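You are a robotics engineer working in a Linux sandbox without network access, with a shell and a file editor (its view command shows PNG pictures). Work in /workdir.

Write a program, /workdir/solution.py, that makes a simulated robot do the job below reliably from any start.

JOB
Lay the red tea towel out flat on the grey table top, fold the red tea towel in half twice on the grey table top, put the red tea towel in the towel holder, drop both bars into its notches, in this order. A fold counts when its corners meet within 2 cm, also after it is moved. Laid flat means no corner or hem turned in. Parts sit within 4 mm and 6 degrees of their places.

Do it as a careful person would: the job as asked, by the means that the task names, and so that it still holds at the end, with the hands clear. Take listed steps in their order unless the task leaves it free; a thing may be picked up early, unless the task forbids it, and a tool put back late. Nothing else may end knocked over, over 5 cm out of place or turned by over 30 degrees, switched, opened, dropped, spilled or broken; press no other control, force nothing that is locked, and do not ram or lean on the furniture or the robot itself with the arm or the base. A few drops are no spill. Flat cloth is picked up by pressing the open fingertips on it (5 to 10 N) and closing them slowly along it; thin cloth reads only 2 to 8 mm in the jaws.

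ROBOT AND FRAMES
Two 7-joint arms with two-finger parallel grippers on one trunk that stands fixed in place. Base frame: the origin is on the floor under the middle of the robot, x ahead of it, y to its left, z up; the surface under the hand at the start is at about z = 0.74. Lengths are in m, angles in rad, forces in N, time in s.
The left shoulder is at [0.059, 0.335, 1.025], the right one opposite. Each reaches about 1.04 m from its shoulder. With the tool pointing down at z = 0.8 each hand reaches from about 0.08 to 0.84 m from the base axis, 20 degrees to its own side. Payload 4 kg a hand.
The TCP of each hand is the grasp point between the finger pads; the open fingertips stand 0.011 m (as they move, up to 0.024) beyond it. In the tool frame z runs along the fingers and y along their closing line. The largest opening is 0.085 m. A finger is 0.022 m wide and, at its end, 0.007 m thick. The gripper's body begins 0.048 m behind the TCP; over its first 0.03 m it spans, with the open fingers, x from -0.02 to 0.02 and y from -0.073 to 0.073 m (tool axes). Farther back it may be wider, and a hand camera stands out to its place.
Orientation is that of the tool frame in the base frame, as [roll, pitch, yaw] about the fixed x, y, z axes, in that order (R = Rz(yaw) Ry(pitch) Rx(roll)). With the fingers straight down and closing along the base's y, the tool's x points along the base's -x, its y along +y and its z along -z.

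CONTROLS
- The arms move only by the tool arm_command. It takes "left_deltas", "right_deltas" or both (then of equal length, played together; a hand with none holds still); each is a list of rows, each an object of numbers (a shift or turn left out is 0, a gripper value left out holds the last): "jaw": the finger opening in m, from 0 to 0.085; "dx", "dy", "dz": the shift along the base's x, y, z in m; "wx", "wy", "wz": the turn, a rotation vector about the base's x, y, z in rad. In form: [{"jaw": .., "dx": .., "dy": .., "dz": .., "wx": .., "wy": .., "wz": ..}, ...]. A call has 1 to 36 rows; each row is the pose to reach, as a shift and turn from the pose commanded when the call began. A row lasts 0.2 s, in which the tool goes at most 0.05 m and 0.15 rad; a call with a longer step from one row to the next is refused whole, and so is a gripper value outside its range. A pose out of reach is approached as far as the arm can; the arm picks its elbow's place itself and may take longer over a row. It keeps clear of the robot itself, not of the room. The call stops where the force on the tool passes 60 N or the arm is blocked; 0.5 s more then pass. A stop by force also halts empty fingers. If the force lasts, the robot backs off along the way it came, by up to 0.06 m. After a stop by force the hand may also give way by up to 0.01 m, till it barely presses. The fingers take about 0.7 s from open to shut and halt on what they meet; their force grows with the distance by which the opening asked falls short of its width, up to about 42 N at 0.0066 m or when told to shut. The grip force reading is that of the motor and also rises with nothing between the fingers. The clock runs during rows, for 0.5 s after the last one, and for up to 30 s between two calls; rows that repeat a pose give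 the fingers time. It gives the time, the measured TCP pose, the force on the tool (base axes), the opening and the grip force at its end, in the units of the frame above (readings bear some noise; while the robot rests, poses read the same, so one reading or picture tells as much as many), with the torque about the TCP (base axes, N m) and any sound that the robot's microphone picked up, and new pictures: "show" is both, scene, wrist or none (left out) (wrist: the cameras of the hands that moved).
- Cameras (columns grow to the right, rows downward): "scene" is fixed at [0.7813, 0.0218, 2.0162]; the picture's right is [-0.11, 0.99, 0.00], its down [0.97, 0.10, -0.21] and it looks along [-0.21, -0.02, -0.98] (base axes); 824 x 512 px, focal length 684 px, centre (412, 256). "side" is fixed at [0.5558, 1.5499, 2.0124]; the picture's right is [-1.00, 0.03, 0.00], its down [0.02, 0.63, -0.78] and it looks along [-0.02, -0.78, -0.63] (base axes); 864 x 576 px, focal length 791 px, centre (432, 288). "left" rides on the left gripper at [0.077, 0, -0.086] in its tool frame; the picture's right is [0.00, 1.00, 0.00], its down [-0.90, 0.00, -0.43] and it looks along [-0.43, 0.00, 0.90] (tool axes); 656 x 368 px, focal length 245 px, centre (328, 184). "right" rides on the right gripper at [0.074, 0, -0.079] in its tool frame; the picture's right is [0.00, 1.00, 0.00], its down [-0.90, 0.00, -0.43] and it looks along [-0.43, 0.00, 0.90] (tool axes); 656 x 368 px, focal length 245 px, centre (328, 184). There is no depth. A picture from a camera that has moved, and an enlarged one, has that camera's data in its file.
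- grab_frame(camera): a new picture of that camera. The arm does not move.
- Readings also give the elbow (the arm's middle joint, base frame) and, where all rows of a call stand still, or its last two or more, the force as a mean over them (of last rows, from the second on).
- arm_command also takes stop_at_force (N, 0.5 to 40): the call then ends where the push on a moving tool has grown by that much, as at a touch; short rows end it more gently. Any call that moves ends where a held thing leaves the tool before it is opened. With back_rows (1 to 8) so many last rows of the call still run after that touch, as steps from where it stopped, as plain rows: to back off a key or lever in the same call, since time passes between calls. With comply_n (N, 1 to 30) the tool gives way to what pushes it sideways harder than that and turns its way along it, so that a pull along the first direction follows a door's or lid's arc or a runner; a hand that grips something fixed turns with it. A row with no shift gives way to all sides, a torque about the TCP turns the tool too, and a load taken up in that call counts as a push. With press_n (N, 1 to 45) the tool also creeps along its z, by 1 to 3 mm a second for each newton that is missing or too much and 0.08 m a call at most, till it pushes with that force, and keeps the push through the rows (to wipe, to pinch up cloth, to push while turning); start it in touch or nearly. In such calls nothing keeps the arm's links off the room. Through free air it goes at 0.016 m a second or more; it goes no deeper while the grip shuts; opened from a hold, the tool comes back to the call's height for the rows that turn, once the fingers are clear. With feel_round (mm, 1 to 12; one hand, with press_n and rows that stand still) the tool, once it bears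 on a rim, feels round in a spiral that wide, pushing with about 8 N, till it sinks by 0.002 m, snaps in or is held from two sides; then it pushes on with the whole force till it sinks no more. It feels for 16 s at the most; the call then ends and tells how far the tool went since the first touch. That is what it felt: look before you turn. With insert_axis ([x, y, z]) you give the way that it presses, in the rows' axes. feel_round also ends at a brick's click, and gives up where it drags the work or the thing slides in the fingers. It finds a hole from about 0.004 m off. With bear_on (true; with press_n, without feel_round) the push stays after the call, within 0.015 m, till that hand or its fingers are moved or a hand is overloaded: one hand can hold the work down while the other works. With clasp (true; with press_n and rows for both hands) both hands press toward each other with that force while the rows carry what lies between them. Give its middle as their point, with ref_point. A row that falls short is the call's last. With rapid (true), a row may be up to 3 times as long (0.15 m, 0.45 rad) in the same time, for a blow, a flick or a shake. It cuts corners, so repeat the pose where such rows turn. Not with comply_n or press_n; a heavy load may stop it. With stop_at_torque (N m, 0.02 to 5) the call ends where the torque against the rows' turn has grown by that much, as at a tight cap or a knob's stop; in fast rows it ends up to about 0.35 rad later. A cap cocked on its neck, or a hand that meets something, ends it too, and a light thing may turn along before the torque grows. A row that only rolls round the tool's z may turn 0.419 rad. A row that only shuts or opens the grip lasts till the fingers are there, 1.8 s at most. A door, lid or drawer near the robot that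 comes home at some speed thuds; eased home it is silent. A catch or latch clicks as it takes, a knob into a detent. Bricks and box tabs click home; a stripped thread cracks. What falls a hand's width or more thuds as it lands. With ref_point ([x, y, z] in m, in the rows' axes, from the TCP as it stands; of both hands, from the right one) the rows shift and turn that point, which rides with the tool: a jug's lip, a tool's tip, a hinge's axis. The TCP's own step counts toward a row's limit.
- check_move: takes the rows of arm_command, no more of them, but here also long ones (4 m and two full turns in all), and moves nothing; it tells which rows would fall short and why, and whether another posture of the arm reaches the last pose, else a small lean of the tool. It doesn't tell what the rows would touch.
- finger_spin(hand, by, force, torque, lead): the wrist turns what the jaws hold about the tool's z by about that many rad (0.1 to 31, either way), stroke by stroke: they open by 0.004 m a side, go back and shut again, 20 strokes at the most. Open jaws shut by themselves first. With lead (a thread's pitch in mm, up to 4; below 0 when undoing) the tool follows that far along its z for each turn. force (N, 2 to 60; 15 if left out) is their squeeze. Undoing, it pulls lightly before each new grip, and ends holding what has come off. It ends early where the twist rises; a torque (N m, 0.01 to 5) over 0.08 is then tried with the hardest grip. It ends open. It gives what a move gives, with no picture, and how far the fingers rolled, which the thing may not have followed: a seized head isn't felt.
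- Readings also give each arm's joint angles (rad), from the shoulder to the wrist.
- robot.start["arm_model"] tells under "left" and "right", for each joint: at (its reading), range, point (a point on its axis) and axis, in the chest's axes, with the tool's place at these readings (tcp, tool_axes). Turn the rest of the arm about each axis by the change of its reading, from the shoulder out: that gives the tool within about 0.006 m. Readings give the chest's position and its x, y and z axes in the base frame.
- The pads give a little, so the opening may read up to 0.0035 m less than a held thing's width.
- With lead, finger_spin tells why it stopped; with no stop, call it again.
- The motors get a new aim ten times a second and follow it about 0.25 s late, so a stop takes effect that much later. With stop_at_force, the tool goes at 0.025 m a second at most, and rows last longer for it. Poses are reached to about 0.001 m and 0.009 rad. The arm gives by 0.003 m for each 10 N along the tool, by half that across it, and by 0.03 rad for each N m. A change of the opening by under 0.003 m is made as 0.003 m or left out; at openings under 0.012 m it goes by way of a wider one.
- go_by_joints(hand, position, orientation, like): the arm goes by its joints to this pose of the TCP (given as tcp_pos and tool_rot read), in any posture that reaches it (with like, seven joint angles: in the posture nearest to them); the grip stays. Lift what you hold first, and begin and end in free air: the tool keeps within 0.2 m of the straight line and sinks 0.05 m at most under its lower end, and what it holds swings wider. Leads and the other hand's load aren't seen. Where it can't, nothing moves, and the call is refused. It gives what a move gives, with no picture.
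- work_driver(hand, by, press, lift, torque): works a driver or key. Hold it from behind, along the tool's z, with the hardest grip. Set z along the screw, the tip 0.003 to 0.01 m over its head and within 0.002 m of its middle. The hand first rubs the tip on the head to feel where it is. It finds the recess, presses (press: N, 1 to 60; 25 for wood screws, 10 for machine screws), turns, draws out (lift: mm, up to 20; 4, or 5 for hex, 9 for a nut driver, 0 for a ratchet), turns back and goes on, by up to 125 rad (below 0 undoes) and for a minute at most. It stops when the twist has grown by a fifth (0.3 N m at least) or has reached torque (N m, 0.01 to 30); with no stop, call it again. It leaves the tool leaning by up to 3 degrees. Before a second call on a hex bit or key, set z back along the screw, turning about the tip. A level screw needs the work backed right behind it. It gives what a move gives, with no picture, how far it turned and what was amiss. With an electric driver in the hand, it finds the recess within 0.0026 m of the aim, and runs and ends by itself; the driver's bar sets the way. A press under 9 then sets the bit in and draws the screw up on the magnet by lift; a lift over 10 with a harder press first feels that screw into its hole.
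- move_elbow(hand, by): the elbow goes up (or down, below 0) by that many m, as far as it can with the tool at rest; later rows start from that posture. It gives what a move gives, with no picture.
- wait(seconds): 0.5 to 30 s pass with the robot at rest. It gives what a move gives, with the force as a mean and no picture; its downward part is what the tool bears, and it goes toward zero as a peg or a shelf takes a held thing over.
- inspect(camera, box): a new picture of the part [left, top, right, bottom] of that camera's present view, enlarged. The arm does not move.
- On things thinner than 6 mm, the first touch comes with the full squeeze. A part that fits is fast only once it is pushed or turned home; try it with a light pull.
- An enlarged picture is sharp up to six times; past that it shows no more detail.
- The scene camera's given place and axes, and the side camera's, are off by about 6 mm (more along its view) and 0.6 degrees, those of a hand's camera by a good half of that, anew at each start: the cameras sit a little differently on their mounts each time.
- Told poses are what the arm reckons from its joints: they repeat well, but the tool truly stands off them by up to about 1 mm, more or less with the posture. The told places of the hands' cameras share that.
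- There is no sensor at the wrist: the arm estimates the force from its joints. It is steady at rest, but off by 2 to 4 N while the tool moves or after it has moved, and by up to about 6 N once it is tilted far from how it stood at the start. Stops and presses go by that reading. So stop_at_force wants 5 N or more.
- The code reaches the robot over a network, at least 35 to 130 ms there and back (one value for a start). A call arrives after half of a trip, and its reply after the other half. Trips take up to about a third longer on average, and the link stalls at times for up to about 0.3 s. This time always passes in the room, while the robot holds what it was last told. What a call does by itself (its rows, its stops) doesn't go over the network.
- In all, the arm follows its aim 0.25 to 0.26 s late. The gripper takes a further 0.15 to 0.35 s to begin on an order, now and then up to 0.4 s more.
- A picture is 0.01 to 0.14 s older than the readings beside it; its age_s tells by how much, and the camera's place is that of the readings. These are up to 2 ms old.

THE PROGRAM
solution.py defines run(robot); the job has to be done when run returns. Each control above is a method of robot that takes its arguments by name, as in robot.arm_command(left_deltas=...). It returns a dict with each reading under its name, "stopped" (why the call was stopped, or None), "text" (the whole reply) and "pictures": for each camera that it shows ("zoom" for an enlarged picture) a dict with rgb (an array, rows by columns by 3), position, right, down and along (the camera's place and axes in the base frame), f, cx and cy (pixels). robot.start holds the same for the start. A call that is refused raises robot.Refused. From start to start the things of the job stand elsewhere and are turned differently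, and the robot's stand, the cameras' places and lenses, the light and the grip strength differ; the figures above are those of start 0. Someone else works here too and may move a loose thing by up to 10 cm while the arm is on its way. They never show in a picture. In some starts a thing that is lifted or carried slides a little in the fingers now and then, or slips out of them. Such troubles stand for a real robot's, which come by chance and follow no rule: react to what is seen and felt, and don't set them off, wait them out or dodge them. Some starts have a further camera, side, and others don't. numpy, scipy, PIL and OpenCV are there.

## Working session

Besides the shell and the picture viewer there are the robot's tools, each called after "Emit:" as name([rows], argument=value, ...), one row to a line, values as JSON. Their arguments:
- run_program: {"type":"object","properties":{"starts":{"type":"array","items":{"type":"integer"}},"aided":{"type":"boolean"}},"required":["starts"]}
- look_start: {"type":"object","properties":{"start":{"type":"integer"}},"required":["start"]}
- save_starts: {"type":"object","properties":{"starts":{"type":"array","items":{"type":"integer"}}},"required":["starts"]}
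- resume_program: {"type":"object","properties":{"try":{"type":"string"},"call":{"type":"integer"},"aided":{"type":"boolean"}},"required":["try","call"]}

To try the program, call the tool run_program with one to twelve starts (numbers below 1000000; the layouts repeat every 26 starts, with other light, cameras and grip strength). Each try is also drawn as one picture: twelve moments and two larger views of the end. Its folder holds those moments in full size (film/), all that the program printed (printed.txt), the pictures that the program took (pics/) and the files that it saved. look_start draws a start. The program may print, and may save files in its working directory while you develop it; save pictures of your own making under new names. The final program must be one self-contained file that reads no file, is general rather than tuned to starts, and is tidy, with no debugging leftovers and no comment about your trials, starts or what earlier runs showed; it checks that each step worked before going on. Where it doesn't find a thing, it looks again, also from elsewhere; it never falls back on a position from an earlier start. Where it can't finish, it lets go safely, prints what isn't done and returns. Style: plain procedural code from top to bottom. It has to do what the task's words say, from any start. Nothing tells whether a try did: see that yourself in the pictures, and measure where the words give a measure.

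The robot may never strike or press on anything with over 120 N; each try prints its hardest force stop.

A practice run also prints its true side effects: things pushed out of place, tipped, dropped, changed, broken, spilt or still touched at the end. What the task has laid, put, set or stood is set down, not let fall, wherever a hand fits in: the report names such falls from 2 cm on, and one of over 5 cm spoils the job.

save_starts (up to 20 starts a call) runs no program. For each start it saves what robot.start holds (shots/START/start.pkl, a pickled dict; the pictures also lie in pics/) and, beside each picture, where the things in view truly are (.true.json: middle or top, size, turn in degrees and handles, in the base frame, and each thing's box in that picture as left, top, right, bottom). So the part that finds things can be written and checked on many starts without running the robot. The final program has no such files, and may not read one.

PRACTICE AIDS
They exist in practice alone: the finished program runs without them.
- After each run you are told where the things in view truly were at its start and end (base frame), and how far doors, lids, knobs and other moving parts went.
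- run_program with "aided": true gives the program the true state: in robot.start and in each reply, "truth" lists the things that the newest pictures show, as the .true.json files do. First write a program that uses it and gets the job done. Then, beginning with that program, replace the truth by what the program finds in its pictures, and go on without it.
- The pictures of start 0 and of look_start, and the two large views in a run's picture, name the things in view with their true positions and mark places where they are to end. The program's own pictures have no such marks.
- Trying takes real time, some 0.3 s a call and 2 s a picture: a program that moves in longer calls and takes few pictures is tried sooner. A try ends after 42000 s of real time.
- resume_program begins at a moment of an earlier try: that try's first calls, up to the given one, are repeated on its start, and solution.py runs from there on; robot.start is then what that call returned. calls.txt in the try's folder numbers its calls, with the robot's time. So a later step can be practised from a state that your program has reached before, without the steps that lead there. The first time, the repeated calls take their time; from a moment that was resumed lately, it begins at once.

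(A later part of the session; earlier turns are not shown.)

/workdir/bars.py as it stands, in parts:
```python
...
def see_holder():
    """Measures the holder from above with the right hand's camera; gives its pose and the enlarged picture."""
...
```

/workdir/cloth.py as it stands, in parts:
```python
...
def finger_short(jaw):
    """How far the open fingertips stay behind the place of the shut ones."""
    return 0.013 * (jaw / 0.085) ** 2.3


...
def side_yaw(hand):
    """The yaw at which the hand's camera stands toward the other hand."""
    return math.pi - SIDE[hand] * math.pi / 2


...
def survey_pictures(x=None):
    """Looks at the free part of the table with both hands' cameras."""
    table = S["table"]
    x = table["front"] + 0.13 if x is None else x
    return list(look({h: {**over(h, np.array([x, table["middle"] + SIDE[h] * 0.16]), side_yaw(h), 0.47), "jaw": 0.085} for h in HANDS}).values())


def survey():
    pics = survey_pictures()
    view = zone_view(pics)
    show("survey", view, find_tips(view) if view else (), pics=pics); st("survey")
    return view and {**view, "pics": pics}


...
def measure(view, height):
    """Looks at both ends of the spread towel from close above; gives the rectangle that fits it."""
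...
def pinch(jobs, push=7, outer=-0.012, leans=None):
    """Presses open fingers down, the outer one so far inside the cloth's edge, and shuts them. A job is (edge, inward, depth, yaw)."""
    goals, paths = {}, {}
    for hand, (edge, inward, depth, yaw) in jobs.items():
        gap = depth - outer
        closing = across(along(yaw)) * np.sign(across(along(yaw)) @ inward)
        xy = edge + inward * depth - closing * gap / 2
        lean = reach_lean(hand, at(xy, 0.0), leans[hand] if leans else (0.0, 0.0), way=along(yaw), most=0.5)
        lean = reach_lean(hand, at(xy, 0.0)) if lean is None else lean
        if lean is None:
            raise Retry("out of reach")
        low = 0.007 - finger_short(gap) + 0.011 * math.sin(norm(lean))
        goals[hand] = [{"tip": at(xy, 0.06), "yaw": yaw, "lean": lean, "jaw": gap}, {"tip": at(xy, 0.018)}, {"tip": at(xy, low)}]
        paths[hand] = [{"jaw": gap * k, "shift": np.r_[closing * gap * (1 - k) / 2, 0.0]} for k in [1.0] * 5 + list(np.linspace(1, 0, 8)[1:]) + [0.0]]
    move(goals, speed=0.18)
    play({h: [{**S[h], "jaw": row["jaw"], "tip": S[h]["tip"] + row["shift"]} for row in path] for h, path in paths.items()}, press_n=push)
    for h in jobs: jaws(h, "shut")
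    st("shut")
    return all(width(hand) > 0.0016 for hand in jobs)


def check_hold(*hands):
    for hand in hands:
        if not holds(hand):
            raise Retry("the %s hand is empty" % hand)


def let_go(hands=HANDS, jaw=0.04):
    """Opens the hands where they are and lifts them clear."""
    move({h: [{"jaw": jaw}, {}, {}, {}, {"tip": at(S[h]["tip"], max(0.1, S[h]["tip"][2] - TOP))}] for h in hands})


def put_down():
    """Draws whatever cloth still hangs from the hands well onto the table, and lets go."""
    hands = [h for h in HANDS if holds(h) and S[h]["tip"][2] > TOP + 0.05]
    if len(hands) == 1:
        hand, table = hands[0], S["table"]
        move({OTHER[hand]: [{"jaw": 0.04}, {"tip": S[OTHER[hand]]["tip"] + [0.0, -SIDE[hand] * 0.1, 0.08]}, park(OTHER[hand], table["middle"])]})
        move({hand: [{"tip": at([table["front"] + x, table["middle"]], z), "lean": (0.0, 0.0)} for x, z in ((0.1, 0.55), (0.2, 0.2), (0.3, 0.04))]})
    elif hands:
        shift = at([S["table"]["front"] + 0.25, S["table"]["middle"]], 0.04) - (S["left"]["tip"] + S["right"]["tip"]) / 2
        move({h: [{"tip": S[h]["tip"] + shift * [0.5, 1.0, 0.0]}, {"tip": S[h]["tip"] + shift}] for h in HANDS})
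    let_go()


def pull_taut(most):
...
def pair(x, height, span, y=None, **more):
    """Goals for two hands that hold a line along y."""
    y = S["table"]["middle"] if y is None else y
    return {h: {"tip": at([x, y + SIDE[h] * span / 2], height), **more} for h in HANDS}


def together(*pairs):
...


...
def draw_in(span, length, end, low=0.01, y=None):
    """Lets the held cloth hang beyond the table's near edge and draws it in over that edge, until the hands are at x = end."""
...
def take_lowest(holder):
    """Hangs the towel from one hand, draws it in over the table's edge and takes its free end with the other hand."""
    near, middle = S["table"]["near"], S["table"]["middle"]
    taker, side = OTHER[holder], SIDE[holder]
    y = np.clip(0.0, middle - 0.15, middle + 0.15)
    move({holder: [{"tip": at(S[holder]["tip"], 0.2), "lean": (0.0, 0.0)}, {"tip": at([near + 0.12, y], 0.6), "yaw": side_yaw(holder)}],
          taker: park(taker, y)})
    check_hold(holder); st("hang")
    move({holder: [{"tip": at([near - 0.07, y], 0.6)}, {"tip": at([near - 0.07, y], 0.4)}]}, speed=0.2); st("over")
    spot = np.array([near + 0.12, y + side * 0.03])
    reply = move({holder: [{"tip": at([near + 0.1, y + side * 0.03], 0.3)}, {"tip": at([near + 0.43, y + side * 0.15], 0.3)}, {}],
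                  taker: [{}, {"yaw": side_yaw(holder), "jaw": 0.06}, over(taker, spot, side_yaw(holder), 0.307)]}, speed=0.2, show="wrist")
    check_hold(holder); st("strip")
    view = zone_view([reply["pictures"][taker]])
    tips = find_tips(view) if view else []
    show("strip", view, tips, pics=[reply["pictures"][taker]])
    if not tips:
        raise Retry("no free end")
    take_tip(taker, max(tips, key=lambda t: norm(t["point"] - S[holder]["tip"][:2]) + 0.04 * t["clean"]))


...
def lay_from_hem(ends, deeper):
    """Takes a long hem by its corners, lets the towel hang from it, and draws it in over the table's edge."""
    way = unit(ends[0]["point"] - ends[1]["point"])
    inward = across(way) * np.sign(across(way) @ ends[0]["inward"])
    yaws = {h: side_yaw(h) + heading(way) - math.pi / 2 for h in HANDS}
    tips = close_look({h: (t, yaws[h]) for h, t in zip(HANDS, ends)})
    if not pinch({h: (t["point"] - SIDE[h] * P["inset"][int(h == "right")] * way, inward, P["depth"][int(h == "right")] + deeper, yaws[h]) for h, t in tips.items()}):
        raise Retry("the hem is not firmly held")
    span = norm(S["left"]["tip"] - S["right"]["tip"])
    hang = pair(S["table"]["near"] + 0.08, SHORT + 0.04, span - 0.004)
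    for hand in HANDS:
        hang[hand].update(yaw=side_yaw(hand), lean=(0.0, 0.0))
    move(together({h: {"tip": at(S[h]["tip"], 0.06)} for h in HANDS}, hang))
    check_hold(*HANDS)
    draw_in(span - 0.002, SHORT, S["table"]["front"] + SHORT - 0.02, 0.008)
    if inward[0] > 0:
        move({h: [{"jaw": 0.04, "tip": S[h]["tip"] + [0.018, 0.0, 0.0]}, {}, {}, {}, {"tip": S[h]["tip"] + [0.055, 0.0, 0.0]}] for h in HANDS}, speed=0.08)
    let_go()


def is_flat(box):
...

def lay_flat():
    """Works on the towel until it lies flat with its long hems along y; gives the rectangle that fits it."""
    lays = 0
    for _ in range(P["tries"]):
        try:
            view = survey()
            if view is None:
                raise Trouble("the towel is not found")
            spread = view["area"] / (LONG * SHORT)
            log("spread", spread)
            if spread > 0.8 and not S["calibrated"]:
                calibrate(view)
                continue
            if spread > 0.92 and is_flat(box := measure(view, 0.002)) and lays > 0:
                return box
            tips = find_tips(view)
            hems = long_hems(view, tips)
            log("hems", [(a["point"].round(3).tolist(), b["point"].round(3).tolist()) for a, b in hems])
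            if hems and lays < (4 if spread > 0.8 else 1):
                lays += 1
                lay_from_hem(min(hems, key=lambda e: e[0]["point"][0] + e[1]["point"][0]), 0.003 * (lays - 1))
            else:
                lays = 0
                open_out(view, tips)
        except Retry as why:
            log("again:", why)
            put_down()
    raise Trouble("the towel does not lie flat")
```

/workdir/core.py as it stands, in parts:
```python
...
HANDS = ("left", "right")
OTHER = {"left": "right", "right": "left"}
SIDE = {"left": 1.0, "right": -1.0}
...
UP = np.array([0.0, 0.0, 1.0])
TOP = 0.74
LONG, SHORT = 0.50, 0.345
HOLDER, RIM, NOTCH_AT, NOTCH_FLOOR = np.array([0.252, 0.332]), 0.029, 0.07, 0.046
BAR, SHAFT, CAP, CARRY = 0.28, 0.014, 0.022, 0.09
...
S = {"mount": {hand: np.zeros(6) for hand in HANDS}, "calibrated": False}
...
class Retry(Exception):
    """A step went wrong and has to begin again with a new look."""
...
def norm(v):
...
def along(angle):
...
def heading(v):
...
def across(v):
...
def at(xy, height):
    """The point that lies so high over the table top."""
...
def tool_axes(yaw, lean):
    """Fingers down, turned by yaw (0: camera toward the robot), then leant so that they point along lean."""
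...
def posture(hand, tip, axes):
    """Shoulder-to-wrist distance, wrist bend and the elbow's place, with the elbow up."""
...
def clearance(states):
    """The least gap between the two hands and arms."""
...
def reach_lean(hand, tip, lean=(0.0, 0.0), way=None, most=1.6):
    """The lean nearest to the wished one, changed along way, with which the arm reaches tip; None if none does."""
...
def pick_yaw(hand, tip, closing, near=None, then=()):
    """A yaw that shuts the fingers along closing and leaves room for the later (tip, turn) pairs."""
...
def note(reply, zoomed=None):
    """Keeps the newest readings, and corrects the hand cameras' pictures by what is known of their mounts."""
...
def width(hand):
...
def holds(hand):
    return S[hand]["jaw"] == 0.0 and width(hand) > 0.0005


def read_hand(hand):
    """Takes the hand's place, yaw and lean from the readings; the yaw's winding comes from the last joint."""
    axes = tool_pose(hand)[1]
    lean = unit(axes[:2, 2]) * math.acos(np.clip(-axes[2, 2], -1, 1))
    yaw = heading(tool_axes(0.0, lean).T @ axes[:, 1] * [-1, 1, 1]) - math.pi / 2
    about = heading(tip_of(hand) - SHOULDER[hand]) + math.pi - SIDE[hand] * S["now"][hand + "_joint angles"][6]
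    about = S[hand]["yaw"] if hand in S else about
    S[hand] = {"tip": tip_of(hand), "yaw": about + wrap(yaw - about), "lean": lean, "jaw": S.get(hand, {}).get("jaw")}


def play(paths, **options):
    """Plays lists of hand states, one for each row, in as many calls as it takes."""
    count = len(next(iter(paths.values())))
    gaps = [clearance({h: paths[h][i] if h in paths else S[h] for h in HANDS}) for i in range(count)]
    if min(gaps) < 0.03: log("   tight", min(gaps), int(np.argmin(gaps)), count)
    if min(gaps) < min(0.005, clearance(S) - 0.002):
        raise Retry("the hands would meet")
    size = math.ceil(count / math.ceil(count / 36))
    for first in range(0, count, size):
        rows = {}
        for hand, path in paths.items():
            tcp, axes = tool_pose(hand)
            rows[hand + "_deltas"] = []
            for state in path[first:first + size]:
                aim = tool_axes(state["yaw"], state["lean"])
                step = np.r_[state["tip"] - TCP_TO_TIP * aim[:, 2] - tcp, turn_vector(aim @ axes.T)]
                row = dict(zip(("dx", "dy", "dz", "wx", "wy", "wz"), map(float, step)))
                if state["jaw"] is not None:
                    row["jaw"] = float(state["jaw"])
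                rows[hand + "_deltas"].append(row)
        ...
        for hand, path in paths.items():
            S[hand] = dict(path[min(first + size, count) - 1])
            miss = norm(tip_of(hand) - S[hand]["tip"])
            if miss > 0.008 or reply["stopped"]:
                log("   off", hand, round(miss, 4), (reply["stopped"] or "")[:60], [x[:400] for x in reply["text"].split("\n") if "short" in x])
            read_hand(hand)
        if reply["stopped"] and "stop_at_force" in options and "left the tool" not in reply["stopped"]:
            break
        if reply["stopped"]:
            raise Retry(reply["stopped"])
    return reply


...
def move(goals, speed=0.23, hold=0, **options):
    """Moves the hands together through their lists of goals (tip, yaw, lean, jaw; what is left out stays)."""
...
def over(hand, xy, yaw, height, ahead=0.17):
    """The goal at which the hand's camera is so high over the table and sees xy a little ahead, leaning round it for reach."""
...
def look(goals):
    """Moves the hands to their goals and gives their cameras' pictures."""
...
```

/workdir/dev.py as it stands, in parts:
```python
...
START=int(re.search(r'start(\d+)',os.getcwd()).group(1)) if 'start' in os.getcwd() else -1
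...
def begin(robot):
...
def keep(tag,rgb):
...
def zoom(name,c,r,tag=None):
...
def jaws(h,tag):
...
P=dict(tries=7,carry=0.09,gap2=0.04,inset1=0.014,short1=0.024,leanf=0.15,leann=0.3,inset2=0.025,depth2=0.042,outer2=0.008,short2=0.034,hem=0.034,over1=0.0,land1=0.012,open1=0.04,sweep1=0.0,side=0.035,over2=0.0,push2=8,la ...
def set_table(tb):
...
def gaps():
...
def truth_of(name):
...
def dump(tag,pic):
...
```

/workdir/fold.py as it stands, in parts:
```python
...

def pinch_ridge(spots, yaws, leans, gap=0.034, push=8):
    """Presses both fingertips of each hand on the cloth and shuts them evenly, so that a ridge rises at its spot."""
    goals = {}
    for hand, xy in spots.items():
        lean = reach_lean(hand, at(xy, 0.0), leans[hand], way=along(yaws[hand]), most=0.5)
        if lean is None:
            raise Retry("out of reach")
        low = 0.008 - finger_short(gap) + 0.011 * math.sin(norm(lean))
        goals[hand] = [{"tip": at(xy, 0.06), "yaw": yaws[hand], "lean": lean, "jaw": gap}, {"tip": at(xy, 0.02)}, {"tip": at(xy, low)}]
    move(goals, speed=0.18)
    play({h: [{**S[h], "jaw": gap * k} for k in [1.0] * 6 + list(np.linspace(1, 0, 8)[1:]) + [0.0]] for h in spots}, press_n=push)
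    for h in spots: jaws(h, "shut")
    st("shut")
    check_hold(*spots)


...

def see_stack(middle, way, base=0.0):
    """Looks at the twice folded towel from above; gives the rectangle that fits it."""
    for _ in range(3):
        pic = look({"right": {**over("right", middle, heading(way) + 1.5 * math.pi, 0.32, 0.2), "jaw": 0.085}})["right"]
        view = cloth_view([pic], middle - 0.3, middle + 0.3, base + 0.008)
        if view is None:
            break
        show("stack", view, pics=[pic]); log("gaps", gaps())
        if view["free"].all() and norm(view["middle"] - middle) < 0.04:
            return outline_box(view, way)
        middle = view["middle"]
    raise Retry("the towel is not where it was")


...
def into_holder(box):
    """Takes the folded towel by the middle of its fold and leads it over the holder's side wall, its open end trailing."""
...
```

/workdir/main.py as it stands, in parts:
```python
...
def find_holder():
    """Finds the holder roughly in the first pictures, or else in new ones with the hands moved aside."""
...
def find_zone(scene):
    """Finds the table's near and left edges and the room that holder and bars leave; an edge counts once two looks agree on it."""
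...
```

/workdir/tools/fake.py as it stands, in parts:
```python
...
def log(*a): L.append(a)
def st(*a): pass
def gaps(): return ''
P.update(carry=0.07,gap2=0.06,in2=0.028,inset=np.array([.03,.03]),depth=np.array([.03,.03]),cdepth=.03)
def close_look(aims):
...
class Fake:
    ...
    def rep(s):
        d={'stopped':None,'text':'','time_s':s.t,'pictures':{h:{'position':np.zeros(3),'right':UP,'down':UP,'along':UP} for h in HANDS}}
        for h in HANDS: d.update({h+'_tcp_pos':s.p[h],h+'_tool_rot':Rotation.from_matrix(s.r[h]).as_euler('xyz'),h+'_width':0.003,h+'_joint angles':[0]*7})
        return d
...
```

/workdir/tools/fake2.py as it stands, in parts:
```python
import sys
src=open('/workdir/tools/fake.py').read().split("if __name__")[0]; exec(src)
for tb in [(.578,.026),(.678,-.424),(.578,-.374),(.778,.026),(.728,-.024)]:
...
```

```bash
cd /workdir; python3 - <<'E'
import re
s=open('fold.py').read()
a=s.index('def pinch_ridge'); b=s.index('def see_stack')
new='''def pinch_ridge(spots, yaws, leans, gap):
    """Presses both fingertips of each hand on the cloth and shuts them evenly, so that a ridge rises at its spot."""
    goals = {}
    for hand, xy in spots.items():
        lean = reach_lean(hand, at(xy, 0.0), leans[hand], way=along(yaws[hand]), most=0.5)
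        if lean is None:
            raise Retry("out of reach")
        low = 0.008 - finger_short(gap) + 0.011 * math.sin(norm(lean))
        goals[hand] = [{"tip": at(xy, 0.06), "yaw": yaws[hand], "lean": lean, "jaw": gap}, {"tip": at(xy, 0.02)}, {"tip": at(xy, low)}]
    move(goals, speed=0.18)
    play({h: [{**S[h], "jaw": gap * k} for k in [1.0] * 6 + list(np.linspace(1, 0, 8)[1:]) + [0.0]] for h in spots}, press_n=8)
    for h in spots: jaws(h, "shut")
    st("shut")
    return min(width(hand) for hand in spots)


def first_fold(box):
    """Lifts the flat towel by its long middle line, so that it hangs doubled, and draws it in over the table's edge."""
    middle, way = box["middle"], box["way"]
    for inset, gap in ((0.016, 0.034), (0.022, 0.04), (0.016, 0.046)):
        spots = {h: middle + SIDE[h] * way * (box["length"] / 2 - inset) for h in HANDS}
        yaws = {h: pick_yaw(h, at(spots[h], 0.0), across(way), near=side_yaw(h)) for h in HANDS}
        if pinch_ridge(spots, yaws, dict.fromkeys(HANDS, (0.0, 0.0)), gap) > FIRM:
            break
        log("weak ridge")
        let_go(jaw=gap)
    else:
        raise Retry("the towel's middle cannot be pinched")
    span = norm(S["left"]["tip"] - S["right"]["tip"])
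    hang = pair(middle[0], 0.21, span - 0.006)
    for hand in HANDS:
        hang[hand]["yaw"] = side_yaw(hand)
    move(hang, speed=0.15); st("hang")
    check_hold(*HANDS)
    draw_in(span - 0.003, SHORT / 2, S["table"]["front"] + SHORT / 2 - 0.01)
    let_go(jaw=0.03)


def in_file(points, span):
    """Goals that carry the line between two close hands through points, the hands leant so as to reach and keep clear of each other."""
    ahead = {h: np.sign(S[h]["tip"][0] - S[OTHER[h]]["tip"][0]) for h in HANDS}

    def goal(point, leans):
        return {h: {"tip": point + [ahead[h] * span / 2, 0.0, 0.0], "yaw": math.pi * round(S[h]["yaw"] / math.pi), "lean": lean}
                for h, lean in zip(HANDS, leans.reshape(2, 2))}

    def cost(leans, point, last):
        states = goal(point, leans)
        strain = max(0.0, 0.04 - clearance(states))
        for hand, state in states.items():
            reach, bend, _ = posture(hand, state["tip"], tool_axes(state["yaw"], state["lean"]))
            strain += max(0.0, reach - 0.7, 0.285 - reach) + 0.2 * max(0.0, bend - 1.85)
        return norm(leans) ** 2 + norm(leans - last) ** 2 + 2000 * strain ** 2

    legs, leans = [], np.r_[S["left"]["lean"], S["right"]["lean"]]
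    for point in points:
        leans = optimize.minimize(cost, leans, args=(point, leans), method="Powell", options={"xtol": 0.01, "ftol": 0.01}).x
        legs.append(goal(point, leans))
    log("leans", np.array([[norm(leg[h]["lean"]) for leg in legs] for h in HANDS]))
    return legs


def second_fold(box):
    """Lifts the doubled towel by its short middle line till it hangs, and lays it down toward the holder."""
    middle, way, table = box["middle"], box["way"], S["table"]
    outer = "left" if table["middle"] > -0.03 else "right"
    inner, out = OTHER[outer], -across(way)
    spots = {outer: middle + out * (box["breadth"] / 2 - 0.018), inner: middle - out * (box["breadth"] / 2 - P["in2"])}
    yaws = {outer: heading(out) + math.pi, inner: heading(out) + math.pi - SIDE[inner] * math.pi}
    leans = {outer: -out * 0.15, inner: out * 0.2}
    move({h: {"tip": at(spots[h] + SIDE[h] * way * 0.09, 0.1), "yaw": yaws[h], "lean": leans[h], "jaw": 0.04} for h in HANDS})
    if pinch_ridge(spots, yaws, leans, P["gap2"]) <= FIRM:
        raise Retry("the towel's middle cannot be pinched")
    start = (spots["left"] + spots["right"]) / 2
    end = np.array([max(start[0], min(S["holder"][0] - 0.03, 0.6)), np.clip(-0.1, table["middle"] - 0.23, table["middle"] - 0.04)])
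    aside = start[0] - end[0]
    points = [at(start, height) for height in (0.07, 0.17, 0.265)]
    points += [at(end + [aside * part, y], height) for part, y, height in
               ((0.6, 0.34, 0.265), (0.5, 0.25, 0.205), (0.3, 0.13, 0.11), (0.0, 0.02, 0.025), (0.0, 0.0, 0.012))]
    legs = in_file(points, norm(spots["left"] - spots["right"]) - 0.003)
    for part in (legs[:1], legs[1:4], legs[4:]):
        reply = move(together(*part), speed=0.15, show="wrist"); st("fold2")
        keep("fold2", reply["pictures"][inner]["rgb"]); dump("fold2", (reply["pictures"], spots, inner))
        check_hold(*HANDS)
    let_go(jaw=0.03)
    move({h: {"tip": S[h]["tip"] + [0.0, SIDE[h] * 0.12, 0.0]} for h in HANDS})
    move({h: {"tip": at([table["front"] + 0.05, max(end[1], -0.1) + y], 0.2), "yaw": math.pi, "lean": (0.0, 0.0)} for h, y in (("left", 0.42), ("right", -0.1))})
    return end + [0.0, LONG / 4], np.array([0.0, -1.0])


'''
s=s[:a]+new+s[b:]
open('fold.py','w').write(s)
s=open('core.py').read()
s=s.replace('LONG, SHORT = 0.50, 0.345\n','LONG, SHORT, FIRM = 0.50, 0.345, 0.0016\n')
s=s.replace('''            read_hand(hand)
        if reply["stopped"] and "stop_at_force"''','''            missed = max(missed, miss)
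            read_hand(hand)
        if reply["stopped"] and "stop_at_force"''').replace('''        for hand, path in paths.items():
            S[hand] = dict(path[min''','''        missed = 0.0
        for hand, path in paths.items():
            S[hand] = dict(path[min''').replace('''        if reply["stopped"]:
            raise Retry(reply["stopped"])''','''        if reply["stopped"] or missed > 0.05:
            raise Retry(reply["stopped"] or "a hand fell short of its goal")''')
s=s.replace('width(hand) > 0.0005','width(hand) > 0.0007')
open('core.py','w').write(s)
s=open('cloth.py').read()
s=s.replace('width(hand) > 0.0016 for','width(hand) > FIRM for')
s=s.replace('''[{"tip": at([near - 0.07, y], 0.6)}, {"tip": at([near - 0.07, y], 0.4)}]''','''[{"tip": at([max(near - 0.07, 0.19), y], height)} for height in (0.6, 0.4)]''')
s=s.replace('''SIDE[h] * P["inset"][int(h == "right")] * way, inward, P["depth"][int(h == "right")] + deeper''','''SIDE[h] * 0.014 * way, inward, 0.033 + deeper''')
s=s.replace('''        raise Retry("the hem is not firmly held")
''','''        let_go()
        return False
''').replace('''speed=0.08)
    let_go()
''','''speed=0.08)
    let_go()
    return True
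''')
s=s.replace('''    lays = 0
    for _ in range(P["tries"]):''','''    lays = misses = 0
    for _ in range(P["tries"]):''').replace('''if spread > 0.92 and is_flat(box := measure(view, 0.002)) and lays > 0:''','''if spread > 0.92 and lays >= 2 and is_flat(box := measure(view, 0.002)):''')
s=s.replace('''            if hems and lays < (4 if spread > 0.8 else 1):
                lays += 1
                lay_from_hem(min(hems, key=lambda e: e[0]["point"][0] + e[1]["point"][0]), 0.003 * (lays - 1))
            else:
                lays = 0
''','''            if hems and misses < 3 and lays < (5 if spread > 0.8 else 1):
                laid = lay_from_hem(min(hems, key=lambda e: e[0]["point"][0] + e[1]["point"][0]), 0.004 * misses)
                lays, misses = (lays + 1, 0) if laid else (lays, misses + 1)
            else:
                lays = misses = 0
''').replace('''            log("again:", why)
            put_down()
''','''            log("again:", why)
            lays = 0
            put_down()
''')
open('cloth.py','w').write(s)
s=open('tools/fake.py').read()
s=s.replace("P.update(carry=0.07,gap2=0.06,in2=0.028,inset=np.array([.03,.03]),depth=np.array([.03,.03]),cdepth=.03)","P.update(carry=0.07,gap2=0.032,in2=0.022,cdepth=.03)\ndef keep(*a): pass\ndef dump(*a): pass")
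s=s.replace("'along':UP}","'along':UP,'rgb':0}")
open('tools/fake.py','w').write(s)
E
python3 tools/fake.py | sed 's/ sv:.*f1:/ f1:/'
```

```text
(0.578, 0.026) f1:g236 r0.9 l0.2 f2:g32 r0.5 l0.3['21222222', '23333322'] lk:g159 r2.3 l0.0 in:g178 r2.4 l0.0 wall off 0.001 max 0.012 end [ 0.001 -0.003] -90
(0.678, -0.424) f1:g264 r1.0 l0.0 f2:g6 r0.6 l0.3['32333333', '22222222'] lk:g363 r2.5 l0.2 in:g381 r2.4 l0.1 wall off 0.001 max 0.013 end [-0.001 -0.003] -90
(0.578, -0.374) f1:g253 r1.0 l0.3 f2:g32 r0.6 l0.3['22233333', '22222222'] lk:g287 r2.5 l0.0 in:g306 r2.4 l0.0 wall off 0.001 max 0.013 end [-0.001 -0.003] -90
(0.678, 0.026) f1:g264 r1.1 l0.0 f2:g32 r0.4 l0.4['21212222', '23343233'] lk:g204 r2.4 l0.0 in:g221 r2.5 l0.0 wall off 0.001 max 0.012 end [ 0.001 -0.003] -90
(0.778, 0.026) f1:g264 r1.3 l0.0 f2:g25 r0.4 l0.5['22311222', '33253333'] lk:g169 r2.4 l0.1 in:g187 r2.5 l0.1 wall off -0.001 max 0.039 end [ 0.008 -0.005] -89
(0.578, -0.174) f1:g232 r1.8 l0.3 f2:g32 r0.3 l0.3['22222222', '22232222'] lk:g159 r2.4 l0.0 in:g178 r2.5 l0.0 wall off 0.002 max 0.012 end [-0.001 -0.002] -91
(0.728, -0.324) f1:g264 r1.4 l0.0 f2:g27 r0.4 l0.4['23343332', '22232222'] lk:g256 r2.7 l0.1 in:g275 r2.6 l0.1 wall off 0.002 max 0.027 end [-0.001 -0.003] -91
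(0.728, -0.024) f1:g264 r1.4 l0.0 f2:g32 r0.3 l0.3['22222233', '22333222'] lk:g184 r2.5 l0.1 in:g202 r2.5 l0.0 wall off 0.001 max 0.026 end [ 0.003 -0.003] -90
(0.678, -0.074) f1:g264 r1.5 l0.0 f2:g32 r0.2 l0.3['22222233', '22233222'] lk:g204 r2.5 l0.0 in:g221 r2.6 l0.0 wall off 0.001 max 0.013 end [ 0.001 -0.002] -90
(0.578, -0.274) f1:g263 r1.6 l0.4 f2:g32 r0.3 l0.4['22223333', '22243222'] lk:g189 r2.5 l0.0 in:g208 r2.5 l0.0 wall off 0.001 max 0.013 end [-0.001 -0.003] -90
(0.778, -0.224) f1:g264 r1.7 l0.0 f2:g28 r0.2 l0.6['23333333', '21264322'] lk:g163 r2.5 l0.2 in:g182 r2.6 l0.1 wall off 0.004 max 0.039 end [-0.002 -0.003] -91
(0.628, -0.224) f1:g259 r1.7 l0.2 f2:g30 r0.2 l0.4['22233332', '22243222'] lk:g177 r2.5 l0.0 in:g195 r2.5 l0.0 wall off 0.001 max 0.013 end [-0.001 -0.002] -90
(0.778, -0.124) f1:g264 r1.6 l0.0 f2:g28 r0.2 l0.3['12222233', '33333333'] lk:g163 r2.5 l0.1 in:g182 r2.6 l0.0 wall off 0.004 max 0.038 end [ 0.001 -0.003] -91
```

```bash
cd /workdir; cat > /tmp/c3.py <<'E'
__name__='x'; exec(open('/workdir/tools/fake.py').read())
tb=(.678,-.424)
S['robot']=Fake(); note(S['robot'].rep())
for h in HANDS: S[h]={'yaw':math.pi,'jaw':0.085}; read_hand(h)
set_table(tb); S['holder']=np.array([tb[0]-.06,tb[1]-.3,0,0]); T=S['table']
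m=np.array([T['front']+SHORT/4,T['middle']]); survey_pictures(); look({h: over(h, m+[0,SIDE[h]*.2], side_yaw(h), 0.27, 0.2) for h in HANDS})
p0=play
def play(paths,**o):
    n=len(next(iter(paths.values())))
    print([int(1000*clearance({h:paths[h][i] if h in paths else S[h] for h in HANDS})) for i in range(n)]); return p0(paths,**o)
second_fold(dict(middle=m,way=np.array([0,1.]),length=LONG,breadth=SHORT/2))
E
python3 /tmp/c3.py
```

```text
[227, 216, 212, 206, 197, 194, 167, 145, 129, 121, 120, 123]
[93, 51, 32, 32, 32, 32]
[32, 32, 32, 32, 32, 32, 32, 32, 32, 32, 32, 32, 32, 32]
[34, 36, 38]
[38, 36, 38, 39, 37, 36, 37, 39, 39, 39, 39, 39, 39, 39, 39, 39, 39, 38, 38]
[38, 38, 38, 39, 39, 39, 39, 39, 39, 39, 39, 39, 39, 39, 39, 39]
[39, 39, 39, 39, 26, 6]
[54, 111, 167]
[173, 175, 180, 186, 195, 206, 218, 229, 228, 228, 231, 237, 245, 256, 270, 286, 303, 323, 339, 346, 355, 364, 375]
```

```bash
cd /workdir; python3 - <<'E'
s=open('fold.py').read()
s=s.replace('''    let_go(jaw=0.03)
    move({h: {"tip": S[h]["tip"] + [0.0, SIDE[h] * 0.12, 0.0]} for h in HANDS})
''','''    move({h: [{"jaw": 0.03}, {}, {}, {}, {"tip": at(S[h]["tip"], 0.045)}, {"tip": at(S[h]["tip"][:2] + [0.0, SIDE[h] * 0.12], 0.11)}] for h in HANDS})
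''').replace('np.clip(-0.1, table["middle"] - 0.23','np.clip(-0.08, table["middle"] - 0.23')
open('fold.py','w').write(s)
E
python3 tools/fake.py | sed 's/ sv:.*f1:/ f1:/' | cut -c1-80; python3 tools/fake.py | grep -c '!!'
cat > solution.py <<'E'
for f in ('core','find','cloth','fold','bars','main','dev'): exec(open(f'/workdir/{f}.py').read())
def run(robot):
    begin(robot); P.update(carry=0.07,in2=0.022,tries=9,cdepth=0.027)
    P.update(gap2={13:.03,4:.036,7:.03,9:.036,18:.033,3:.033}[START])
    try:
        S['holder']=find_holder(); find_zone(robot.start['pictures']['scene'])
        box=lay_flat(); log('FLAT')
        first_fold(box); log('FOLD1')
        box=measure(survey(),0.004)
        guess=second_fold(box); log('FOLD2')
        see_holder()
        box=see_stack(*guess); st('stack'); zoom('side',at(box['middle'],0),0.13,'stack')
        into_holder(box); log('IN')
        see_stack(S['holder'][:2],along(S['holder'][2]-math.pi/2),0.008); st('in')
    except (Trouble,Retry) as why: log('TROUBLE',why)
    st('end'); log('gaps',gaps(),truth_of('towel holder'))
E
cat > tools/names.py <<'E'
# undefined-name check
import ast,builtins,sys
src=''.join(open(f).read()+'\n' for f in sys.argv[1:])
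t=ast.parse(src); d=set(dir(builtins))
for n in ast.walk(t):
    if isinstance(n,(ast.FunctionDef,ast.ClassDef)): d.add(n.name)
top=set(d)
for n in t.body:
    for m in ast.walk(n) if not isinstance(n,(ast.FunctionDef,ast.ClassDef)) else []:
        if isinstance(m,ast.Name) and isinstance(m.ctx,ast.Store): top.add(m.id)
        if isinstance(m,ast.alias): top.add((m.asname or m.name).split('.')[0])
used=set()
for n in t.body:
    loc=set()
    for m in ast.walk(n):
        if isinstance(m,ast.Name) and isinstance(m.ctx,ast.Store): loc.add(m.id)
        if isinstance(m,ast.arg): loc.add(m.arg)
        if isinstance(m,ast.alias): loc.add(m.name)
        if isinstance(m,ast.ExceptHandler) and m.name: loc.add(m.name)
    for m in ast.walk(n):
        if isinstance(m,ast.Name) and isinstance(m.ctx,ast.Load):
            used.add(m.id)
            if m.id not in loc|top: print('undefined',m.id,'in',getattr(n,'name','top'))
print('unused:',sorted(top-set(dir(builtins))-used))
E
python3 tools/names.py core.py find.py cloth.py fold.py bars.py main.py dev.py solution.py
```

```text
(0.578, 0.026) f1:g236 r0.9 l0.2 f2:g32 r0.5 l0.3['21222222', '23333322'] lk:g15
(0.678, -0.424) f1:g264 r1.0 l0.0 f2:g32 r0.6 l0.3['32333333', '22222222'] lk:g3
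(0.578, -0.374) f1:g253 r1.0 l0.3 f2:g32 r0.6 l0.3['22233333', '22222222'] lk:g2
(0.678, 0.026) f1:g264 r1.1 l0.0 f2:g32 r0.4 l0.4['21212222', '23343233'] lk:g20
(0.778, 0.026) f1:g264 r1.3 l0.0 f2:g25 r0.4 l0.5['22311222', '33253333'] lk:g16
(0.578, -0.174) f1:g232 r1.8 l0.3 f2:g32 r0.4 l0.3['22222222', '22233222'] lk:g1
(0.728, -0.324) f1:g264 r1.4 l0.0 f2:g32 r0.4 l0.4['23343332', '22232222'] lk:g2
(0.728, -0.024) f1:g264 r1.4 l0.0 f2:g32 r0.3 l0.3['22222233', '22333222'] lk:g1
(0.678, -0.074) f1:g264 r1.5 l0.0 f2:g32 r0.3 l0.3['22222222', '22233233'] lk:g2
(0.578, -0.274) f1:g263 r1.6 l0.4 f2:g32 r0.3 l0.4['22223333', '22243222'] lk:g1
(0.778, -0.224) f1:g264 r1.7 l0.0 f2:g28 r0.2 l0.6['23343333', '21264322'] lk:g1
(0.628, -0.224) f1:g259 r1.7 l0.2 f2:g29 r0.2 l0.4['22233333', '22243222'] lk:g1
(0.778, -0.124) f1:g264 r1.6 l0.0 f2:g28 r0.3 l0.3['12222233', '33333333'] lk:g1
0
unused: ['drop_bars', 'level_yaw', 'on_plane', 'restore', 'set_table', 'snap']
```

Emit:
run_program(starts=[13,4,7,9,18,3], aided=true)

```text
start 13: the program ran to its end; ended at 244 s after 77 calls; force stops 0; side effects: none; picture: runs/030_start13/film.png
truly, at the start (base frame, m): red tea towel middle [0.476, 0.128, 0.765], its own corners [[0.43, 0.209, 0.746], [0.386, 0.098, 0.741], [0.46, 0.003, 0.782], [0.596, 0.232, 0.741]], 19% lying open; grey table top top [0.628, -0.024, 0.74], turned -90.0 degrees; towel holder top [0.568, -0.324, 0.748], turned -90.0 degrees; dark wooden bar middle [0.334, -0.237, 0.751], turned 6.0 degrees; dark wooden bar middle [0.403, -0.319, 0.751], turned -180.0 degrees; towel holder middle [0.568, -0.324, 0.77], turned -90.0 degrees
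truly, at the end (base frame, m): red tea towel middle [0.552, 0.078, 0.747], its own corners [[0.434, 0.184, 0.746], [0.627, 0.193, 0.741], [0.511, 0.221, 0.741], [0.433, 0.162, 0.741]], 32% lying open; grey table top top [0.628, -0.024, 0.74], turned -90.0 degrees; towel holder top [0.568, -0.324, 0.748], turned -90.0 degrees; dark wooden bar middle [0.334, -0.237, 0.751], turned 6.0 degrees; dark wooden bar middle [0.403, -0.319, 0.751], turned -180.0 degrees; scrap dish middle [0.393, 0.584, 0.751], turned -90.0 degrees; tap handle middle [0.478, 0.724, 0.892], turned -90.0 degrees; ribbed cover nut middle [0.518, 0.724, 0.852], turned -90.0 degrees

start 4: the program ran to its end; ended at 432 s after 138 calls; force stops 0; side effects: none; picture: runs/030_start4/film.png
truly, at the start (base frame, m): red tea towel middle [0.515, -0.192, 0.768], its own corners [[0.454, -0.115, 0.741], [0.408, -0.239, 0.741], [0.56, -0.327, 0.751], [0.623, -0.097, 0.741]], 20% lying open; grey table top top [0.578, -0.374, 0.74], turned -90.0 degrees; towel holder top [0.518, -0.674, 0.748], turned -90.0 degrees; dark wooden bar middle [0.274, -0.641, 0.751], turned -178.0 degrees; dark wooden bar middle [0.334, -0.633, 0.751], turned 176.0 degrees; towel holder middle [0.518, -0.674, 0.77], turned -90.0 degrees; scrap dish middle [0.343, 0.234, 0.751], turned -90.0 degrees; tap handle middle [0.429, 0.374, 0.892], turned -90.0 degrees
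truly, at the end (base frame, m): red tea towel middle [0.526, -0.164, 0.76], its own corners [[0.397, -0.069, 0.741], [0.445, -0.146, 0.749], [0.685, -0.164, 0.758], [0.595, -0.188, 0.744]], 20% lying open; grey table top top [0.578, -0.374, 0.74], turned -90.0 degrees; towel holder top [0.518, -0.674, 0.748], turned -90.0 degrees; dark wooden bar middle [0.274, -0.641, 0.751], turned -178.0 degrees; dark wooden bar middle [0.334, -0.633, 0.751], turned 176.0 degrees; tap handle middle [0.429, 0.374, 0.892], turned -90.0 degrees; scrap dish middle [0.343, 0.234, 0.751], turned -90.0 degrees; ribbed cover nut middle [0.468, 0.374, 0.852], turned -90.0 degrees

start 7: the program ran to its end; ended at 274 s after 95 calls; force stops 0; side effects: none; picture: runs/030_start7/film.png
truly, at the start (base frame, m): red tea towel middle [0.447, -0.008, 0.765], its own corners [[0.405, 0.076, 0.741], [0.352, -0.029, 0.741], [0.446, -0.041, 0.786], [0.6, 0.091, 0.743]], 21% lying open; grey table top top [0.578, -0.174, 0.74], turned -90.0 degrees; towel holder top [0.518, -0.474, 0.748], turned -90.0 degrees; dark wooden bar middle [0.271, -0.492, 0.751], turned -179.0 degrees; dark wooden bar middle [0.327, -0.404, 0.751], turned -176.0 degrees; towel holder middle [0.518, -0.474, 0.77], turned -90.0 degrees
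truly, at the end (base frame, m): red tea towel middle [0.529, -0.436, 0.758], its own corners [[0.513, -0.31, 0.779], [0.439, -0.34, 0.749], [0.425, -0.338, 0.752], [0.473, -0.312, 0.77]], 27% lying open; grey table top top [0.578, -0.174, 0.74], turned -90.0 degrees; towel holder top [0.518, -0.474, 0.748], turned -90.0 degrees; dark wooden bar middle [0.271, -0.492, 0.751], turned -179.0 degrees; dark wooden bar middle [0.327, -0.404, 0.751], turned -176.0 degrees; towel holder middle [0.518, -0.474, 0.77], turned -90.0 degrees; scrap dish middle [0.343, 0.434, 0.751], turned -90.0 degrees; leaflet middle [0.746, 0.574, 0.873], turned -90.0 degrees

start 9: the program ran to its end; ended at 207 s after 69 calls; force stops 0; side effects: red towel is still touched; picture: runs/030_start9/film.png
truly, at the start (base frame, m): red tea towel middle [0.598, -0.181, 0.764], its own corners [[0.535, -0.102, 0.742], [0.479, -0.191, 0.741], [0.603, -0.205, 0.793], [0.741, -0.143, 0.741]], 18% lying open; grey table top top [0.728, -0.324, 0.74], turned -90.0 degrees; towel holder top [0.668, -0.624, 0.748], turned -90.0 degrees; dark wooden bar middle [0.426, -0.622, 0.751], turned -179.0 degrees; dark wooden bar middle [0.494, -0.623, 0.751], turned -176.0 degrees; towel holder middle [0.668, -0.624, 0.77], turned -90.0 degrees
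truly, at the end (base frame, m): red tea towel middle [0.495, -0.142, 0.788], its own corners [[0.41, -0.004, 0.752], [0.412, -0.009, 0.741], [0.413, -0.28, 0.741], [0.412, -0.278, 0.742]], 30% lying open; grey table top top [0.728, -0.324, 0.74], turned -90.0 degrees; towel holder top [0.668, -0.624, 0.748], turned -90.0 degrees; dark wooden bar middle [0.426, -0.622, 0.751], turned -179.0 degrees; dark wooden bar middle [0.494, -0.623, 0.751], turned -176.0 degrees

start 18: the program ran to its end; ended at 210 s after 67 calls; force stops 0; side effects: red towel is still touched; picture: runs/030_start18/film.png
truly, at the start (base frame, m): red tea towel middle [0.668, 0.224, 0.764], its own corners [[0.637, 0.311, 0.741], [0.563, 0.198, 0.741], [0.614, 0.089, 0.749], [0.753, 0.318, 0.746]], 20% lying open; grey table top top [0.778, 0.026, 0.74], turned -90.0 degrees; towel holder top [0.718, -0.274, 0.748], turned -90.0 degrees; dark wooden bar middle [0.472, -0.304, 0.751], turned 178.0 degrees; dark wooden bar middle [0.541, -0.281, 0.751], turned -172.0 degrees
truly, at the end (base frame, m): red tea towel middle [0.541, 0.218, 0.743], its own corners [[0.46, -0.021, 0.747], [0.457, -0.002, 0.743], [0.488, 0.462, 0.741], [0.456, 0.443, 0.745]], 50% lying open; grey table top top [0.778, 0.026, 0.74], turned -90.0 degrees; towel holder top [0.718, -0.274, 0.748], turned -90.0 degrees; dark wooden bar middle [0.472, -0.304, 0.751], turned 178.0 degrees; dark wooden bar middle [0.541, -0.281, 0.751], turned -172.0 degrees; scrap dish middle [0.543, 0.634, 0.751], turned -90.0 degrees

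start 3: the program ran to its end; ended at 301 s after 97 calls; force stops 0; side effects: none; picture: runs/030_start3/film.png
truly, at the start (base frame, m): red tea towel middle [0.623, -0.325, 0.766], its own corners [[0.62, -0.239, 0.751], [0.535, -0.325, 0.745], [0.6, -0.336, 0.793], [0.773, -0.271, 0.741]], 16% lying open; grey table top top [0.678, -0.424, 0.74], turned -90.0 degrees; towel holder top [0.618, -0.724, 0.748], turned -90.0 degrees; dark wooden bar middle [0.367, -0.697, 0.751], turned 178.0 degrees; dark wooden bar middle [0.454, -0.747, 0.751], turned -176.0 degrees; towel holder middle [0.618, -0.724, 0.77], turned -90.0 degrees; scrap dish middle [0.443, 0.184, 0.751], turned -90.0 degrees
truly, at the end (base frame, m): red tea towel middle [0.635, -0.688, 0.754], its own corners [[0.501, -0.616, 0.762], [0.623, -0.538, 0.763], [0.62, -0.541, 0.783], [0.54, -0.589, 0.766]], 31% lying open; grey table top top [0.678, -0.424, 0.74], turned -90.0 degrees; towel holder top [0.618, -0.724, 0.748], turned -90.0 degrees; dark wooden bar middle [0.367, -0.697, 0.751], turned 178.0 degrees; dark wooden bar middle [0.454, -0.747, 0.751], turned -176.0 degrees; tap handle middle [0.528, 0.324, 0.892], turned -90.0 degrees; ribbed cover nut middle [0.568, 0.324, 0.852], turned -90.0 degrees; towel holder middle [0.618, -0.724, 0.77], turned -90.0 degrees; scrap dish middle [0.443, 0.184, 0.751], turned -90.0 degrees; scaled cartridge middle [0.516, 0.469, 0.774], turned -90.0 degrees; leaflet middle [0.847, 0.324, 0.873], turned -90.0 degrees
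```

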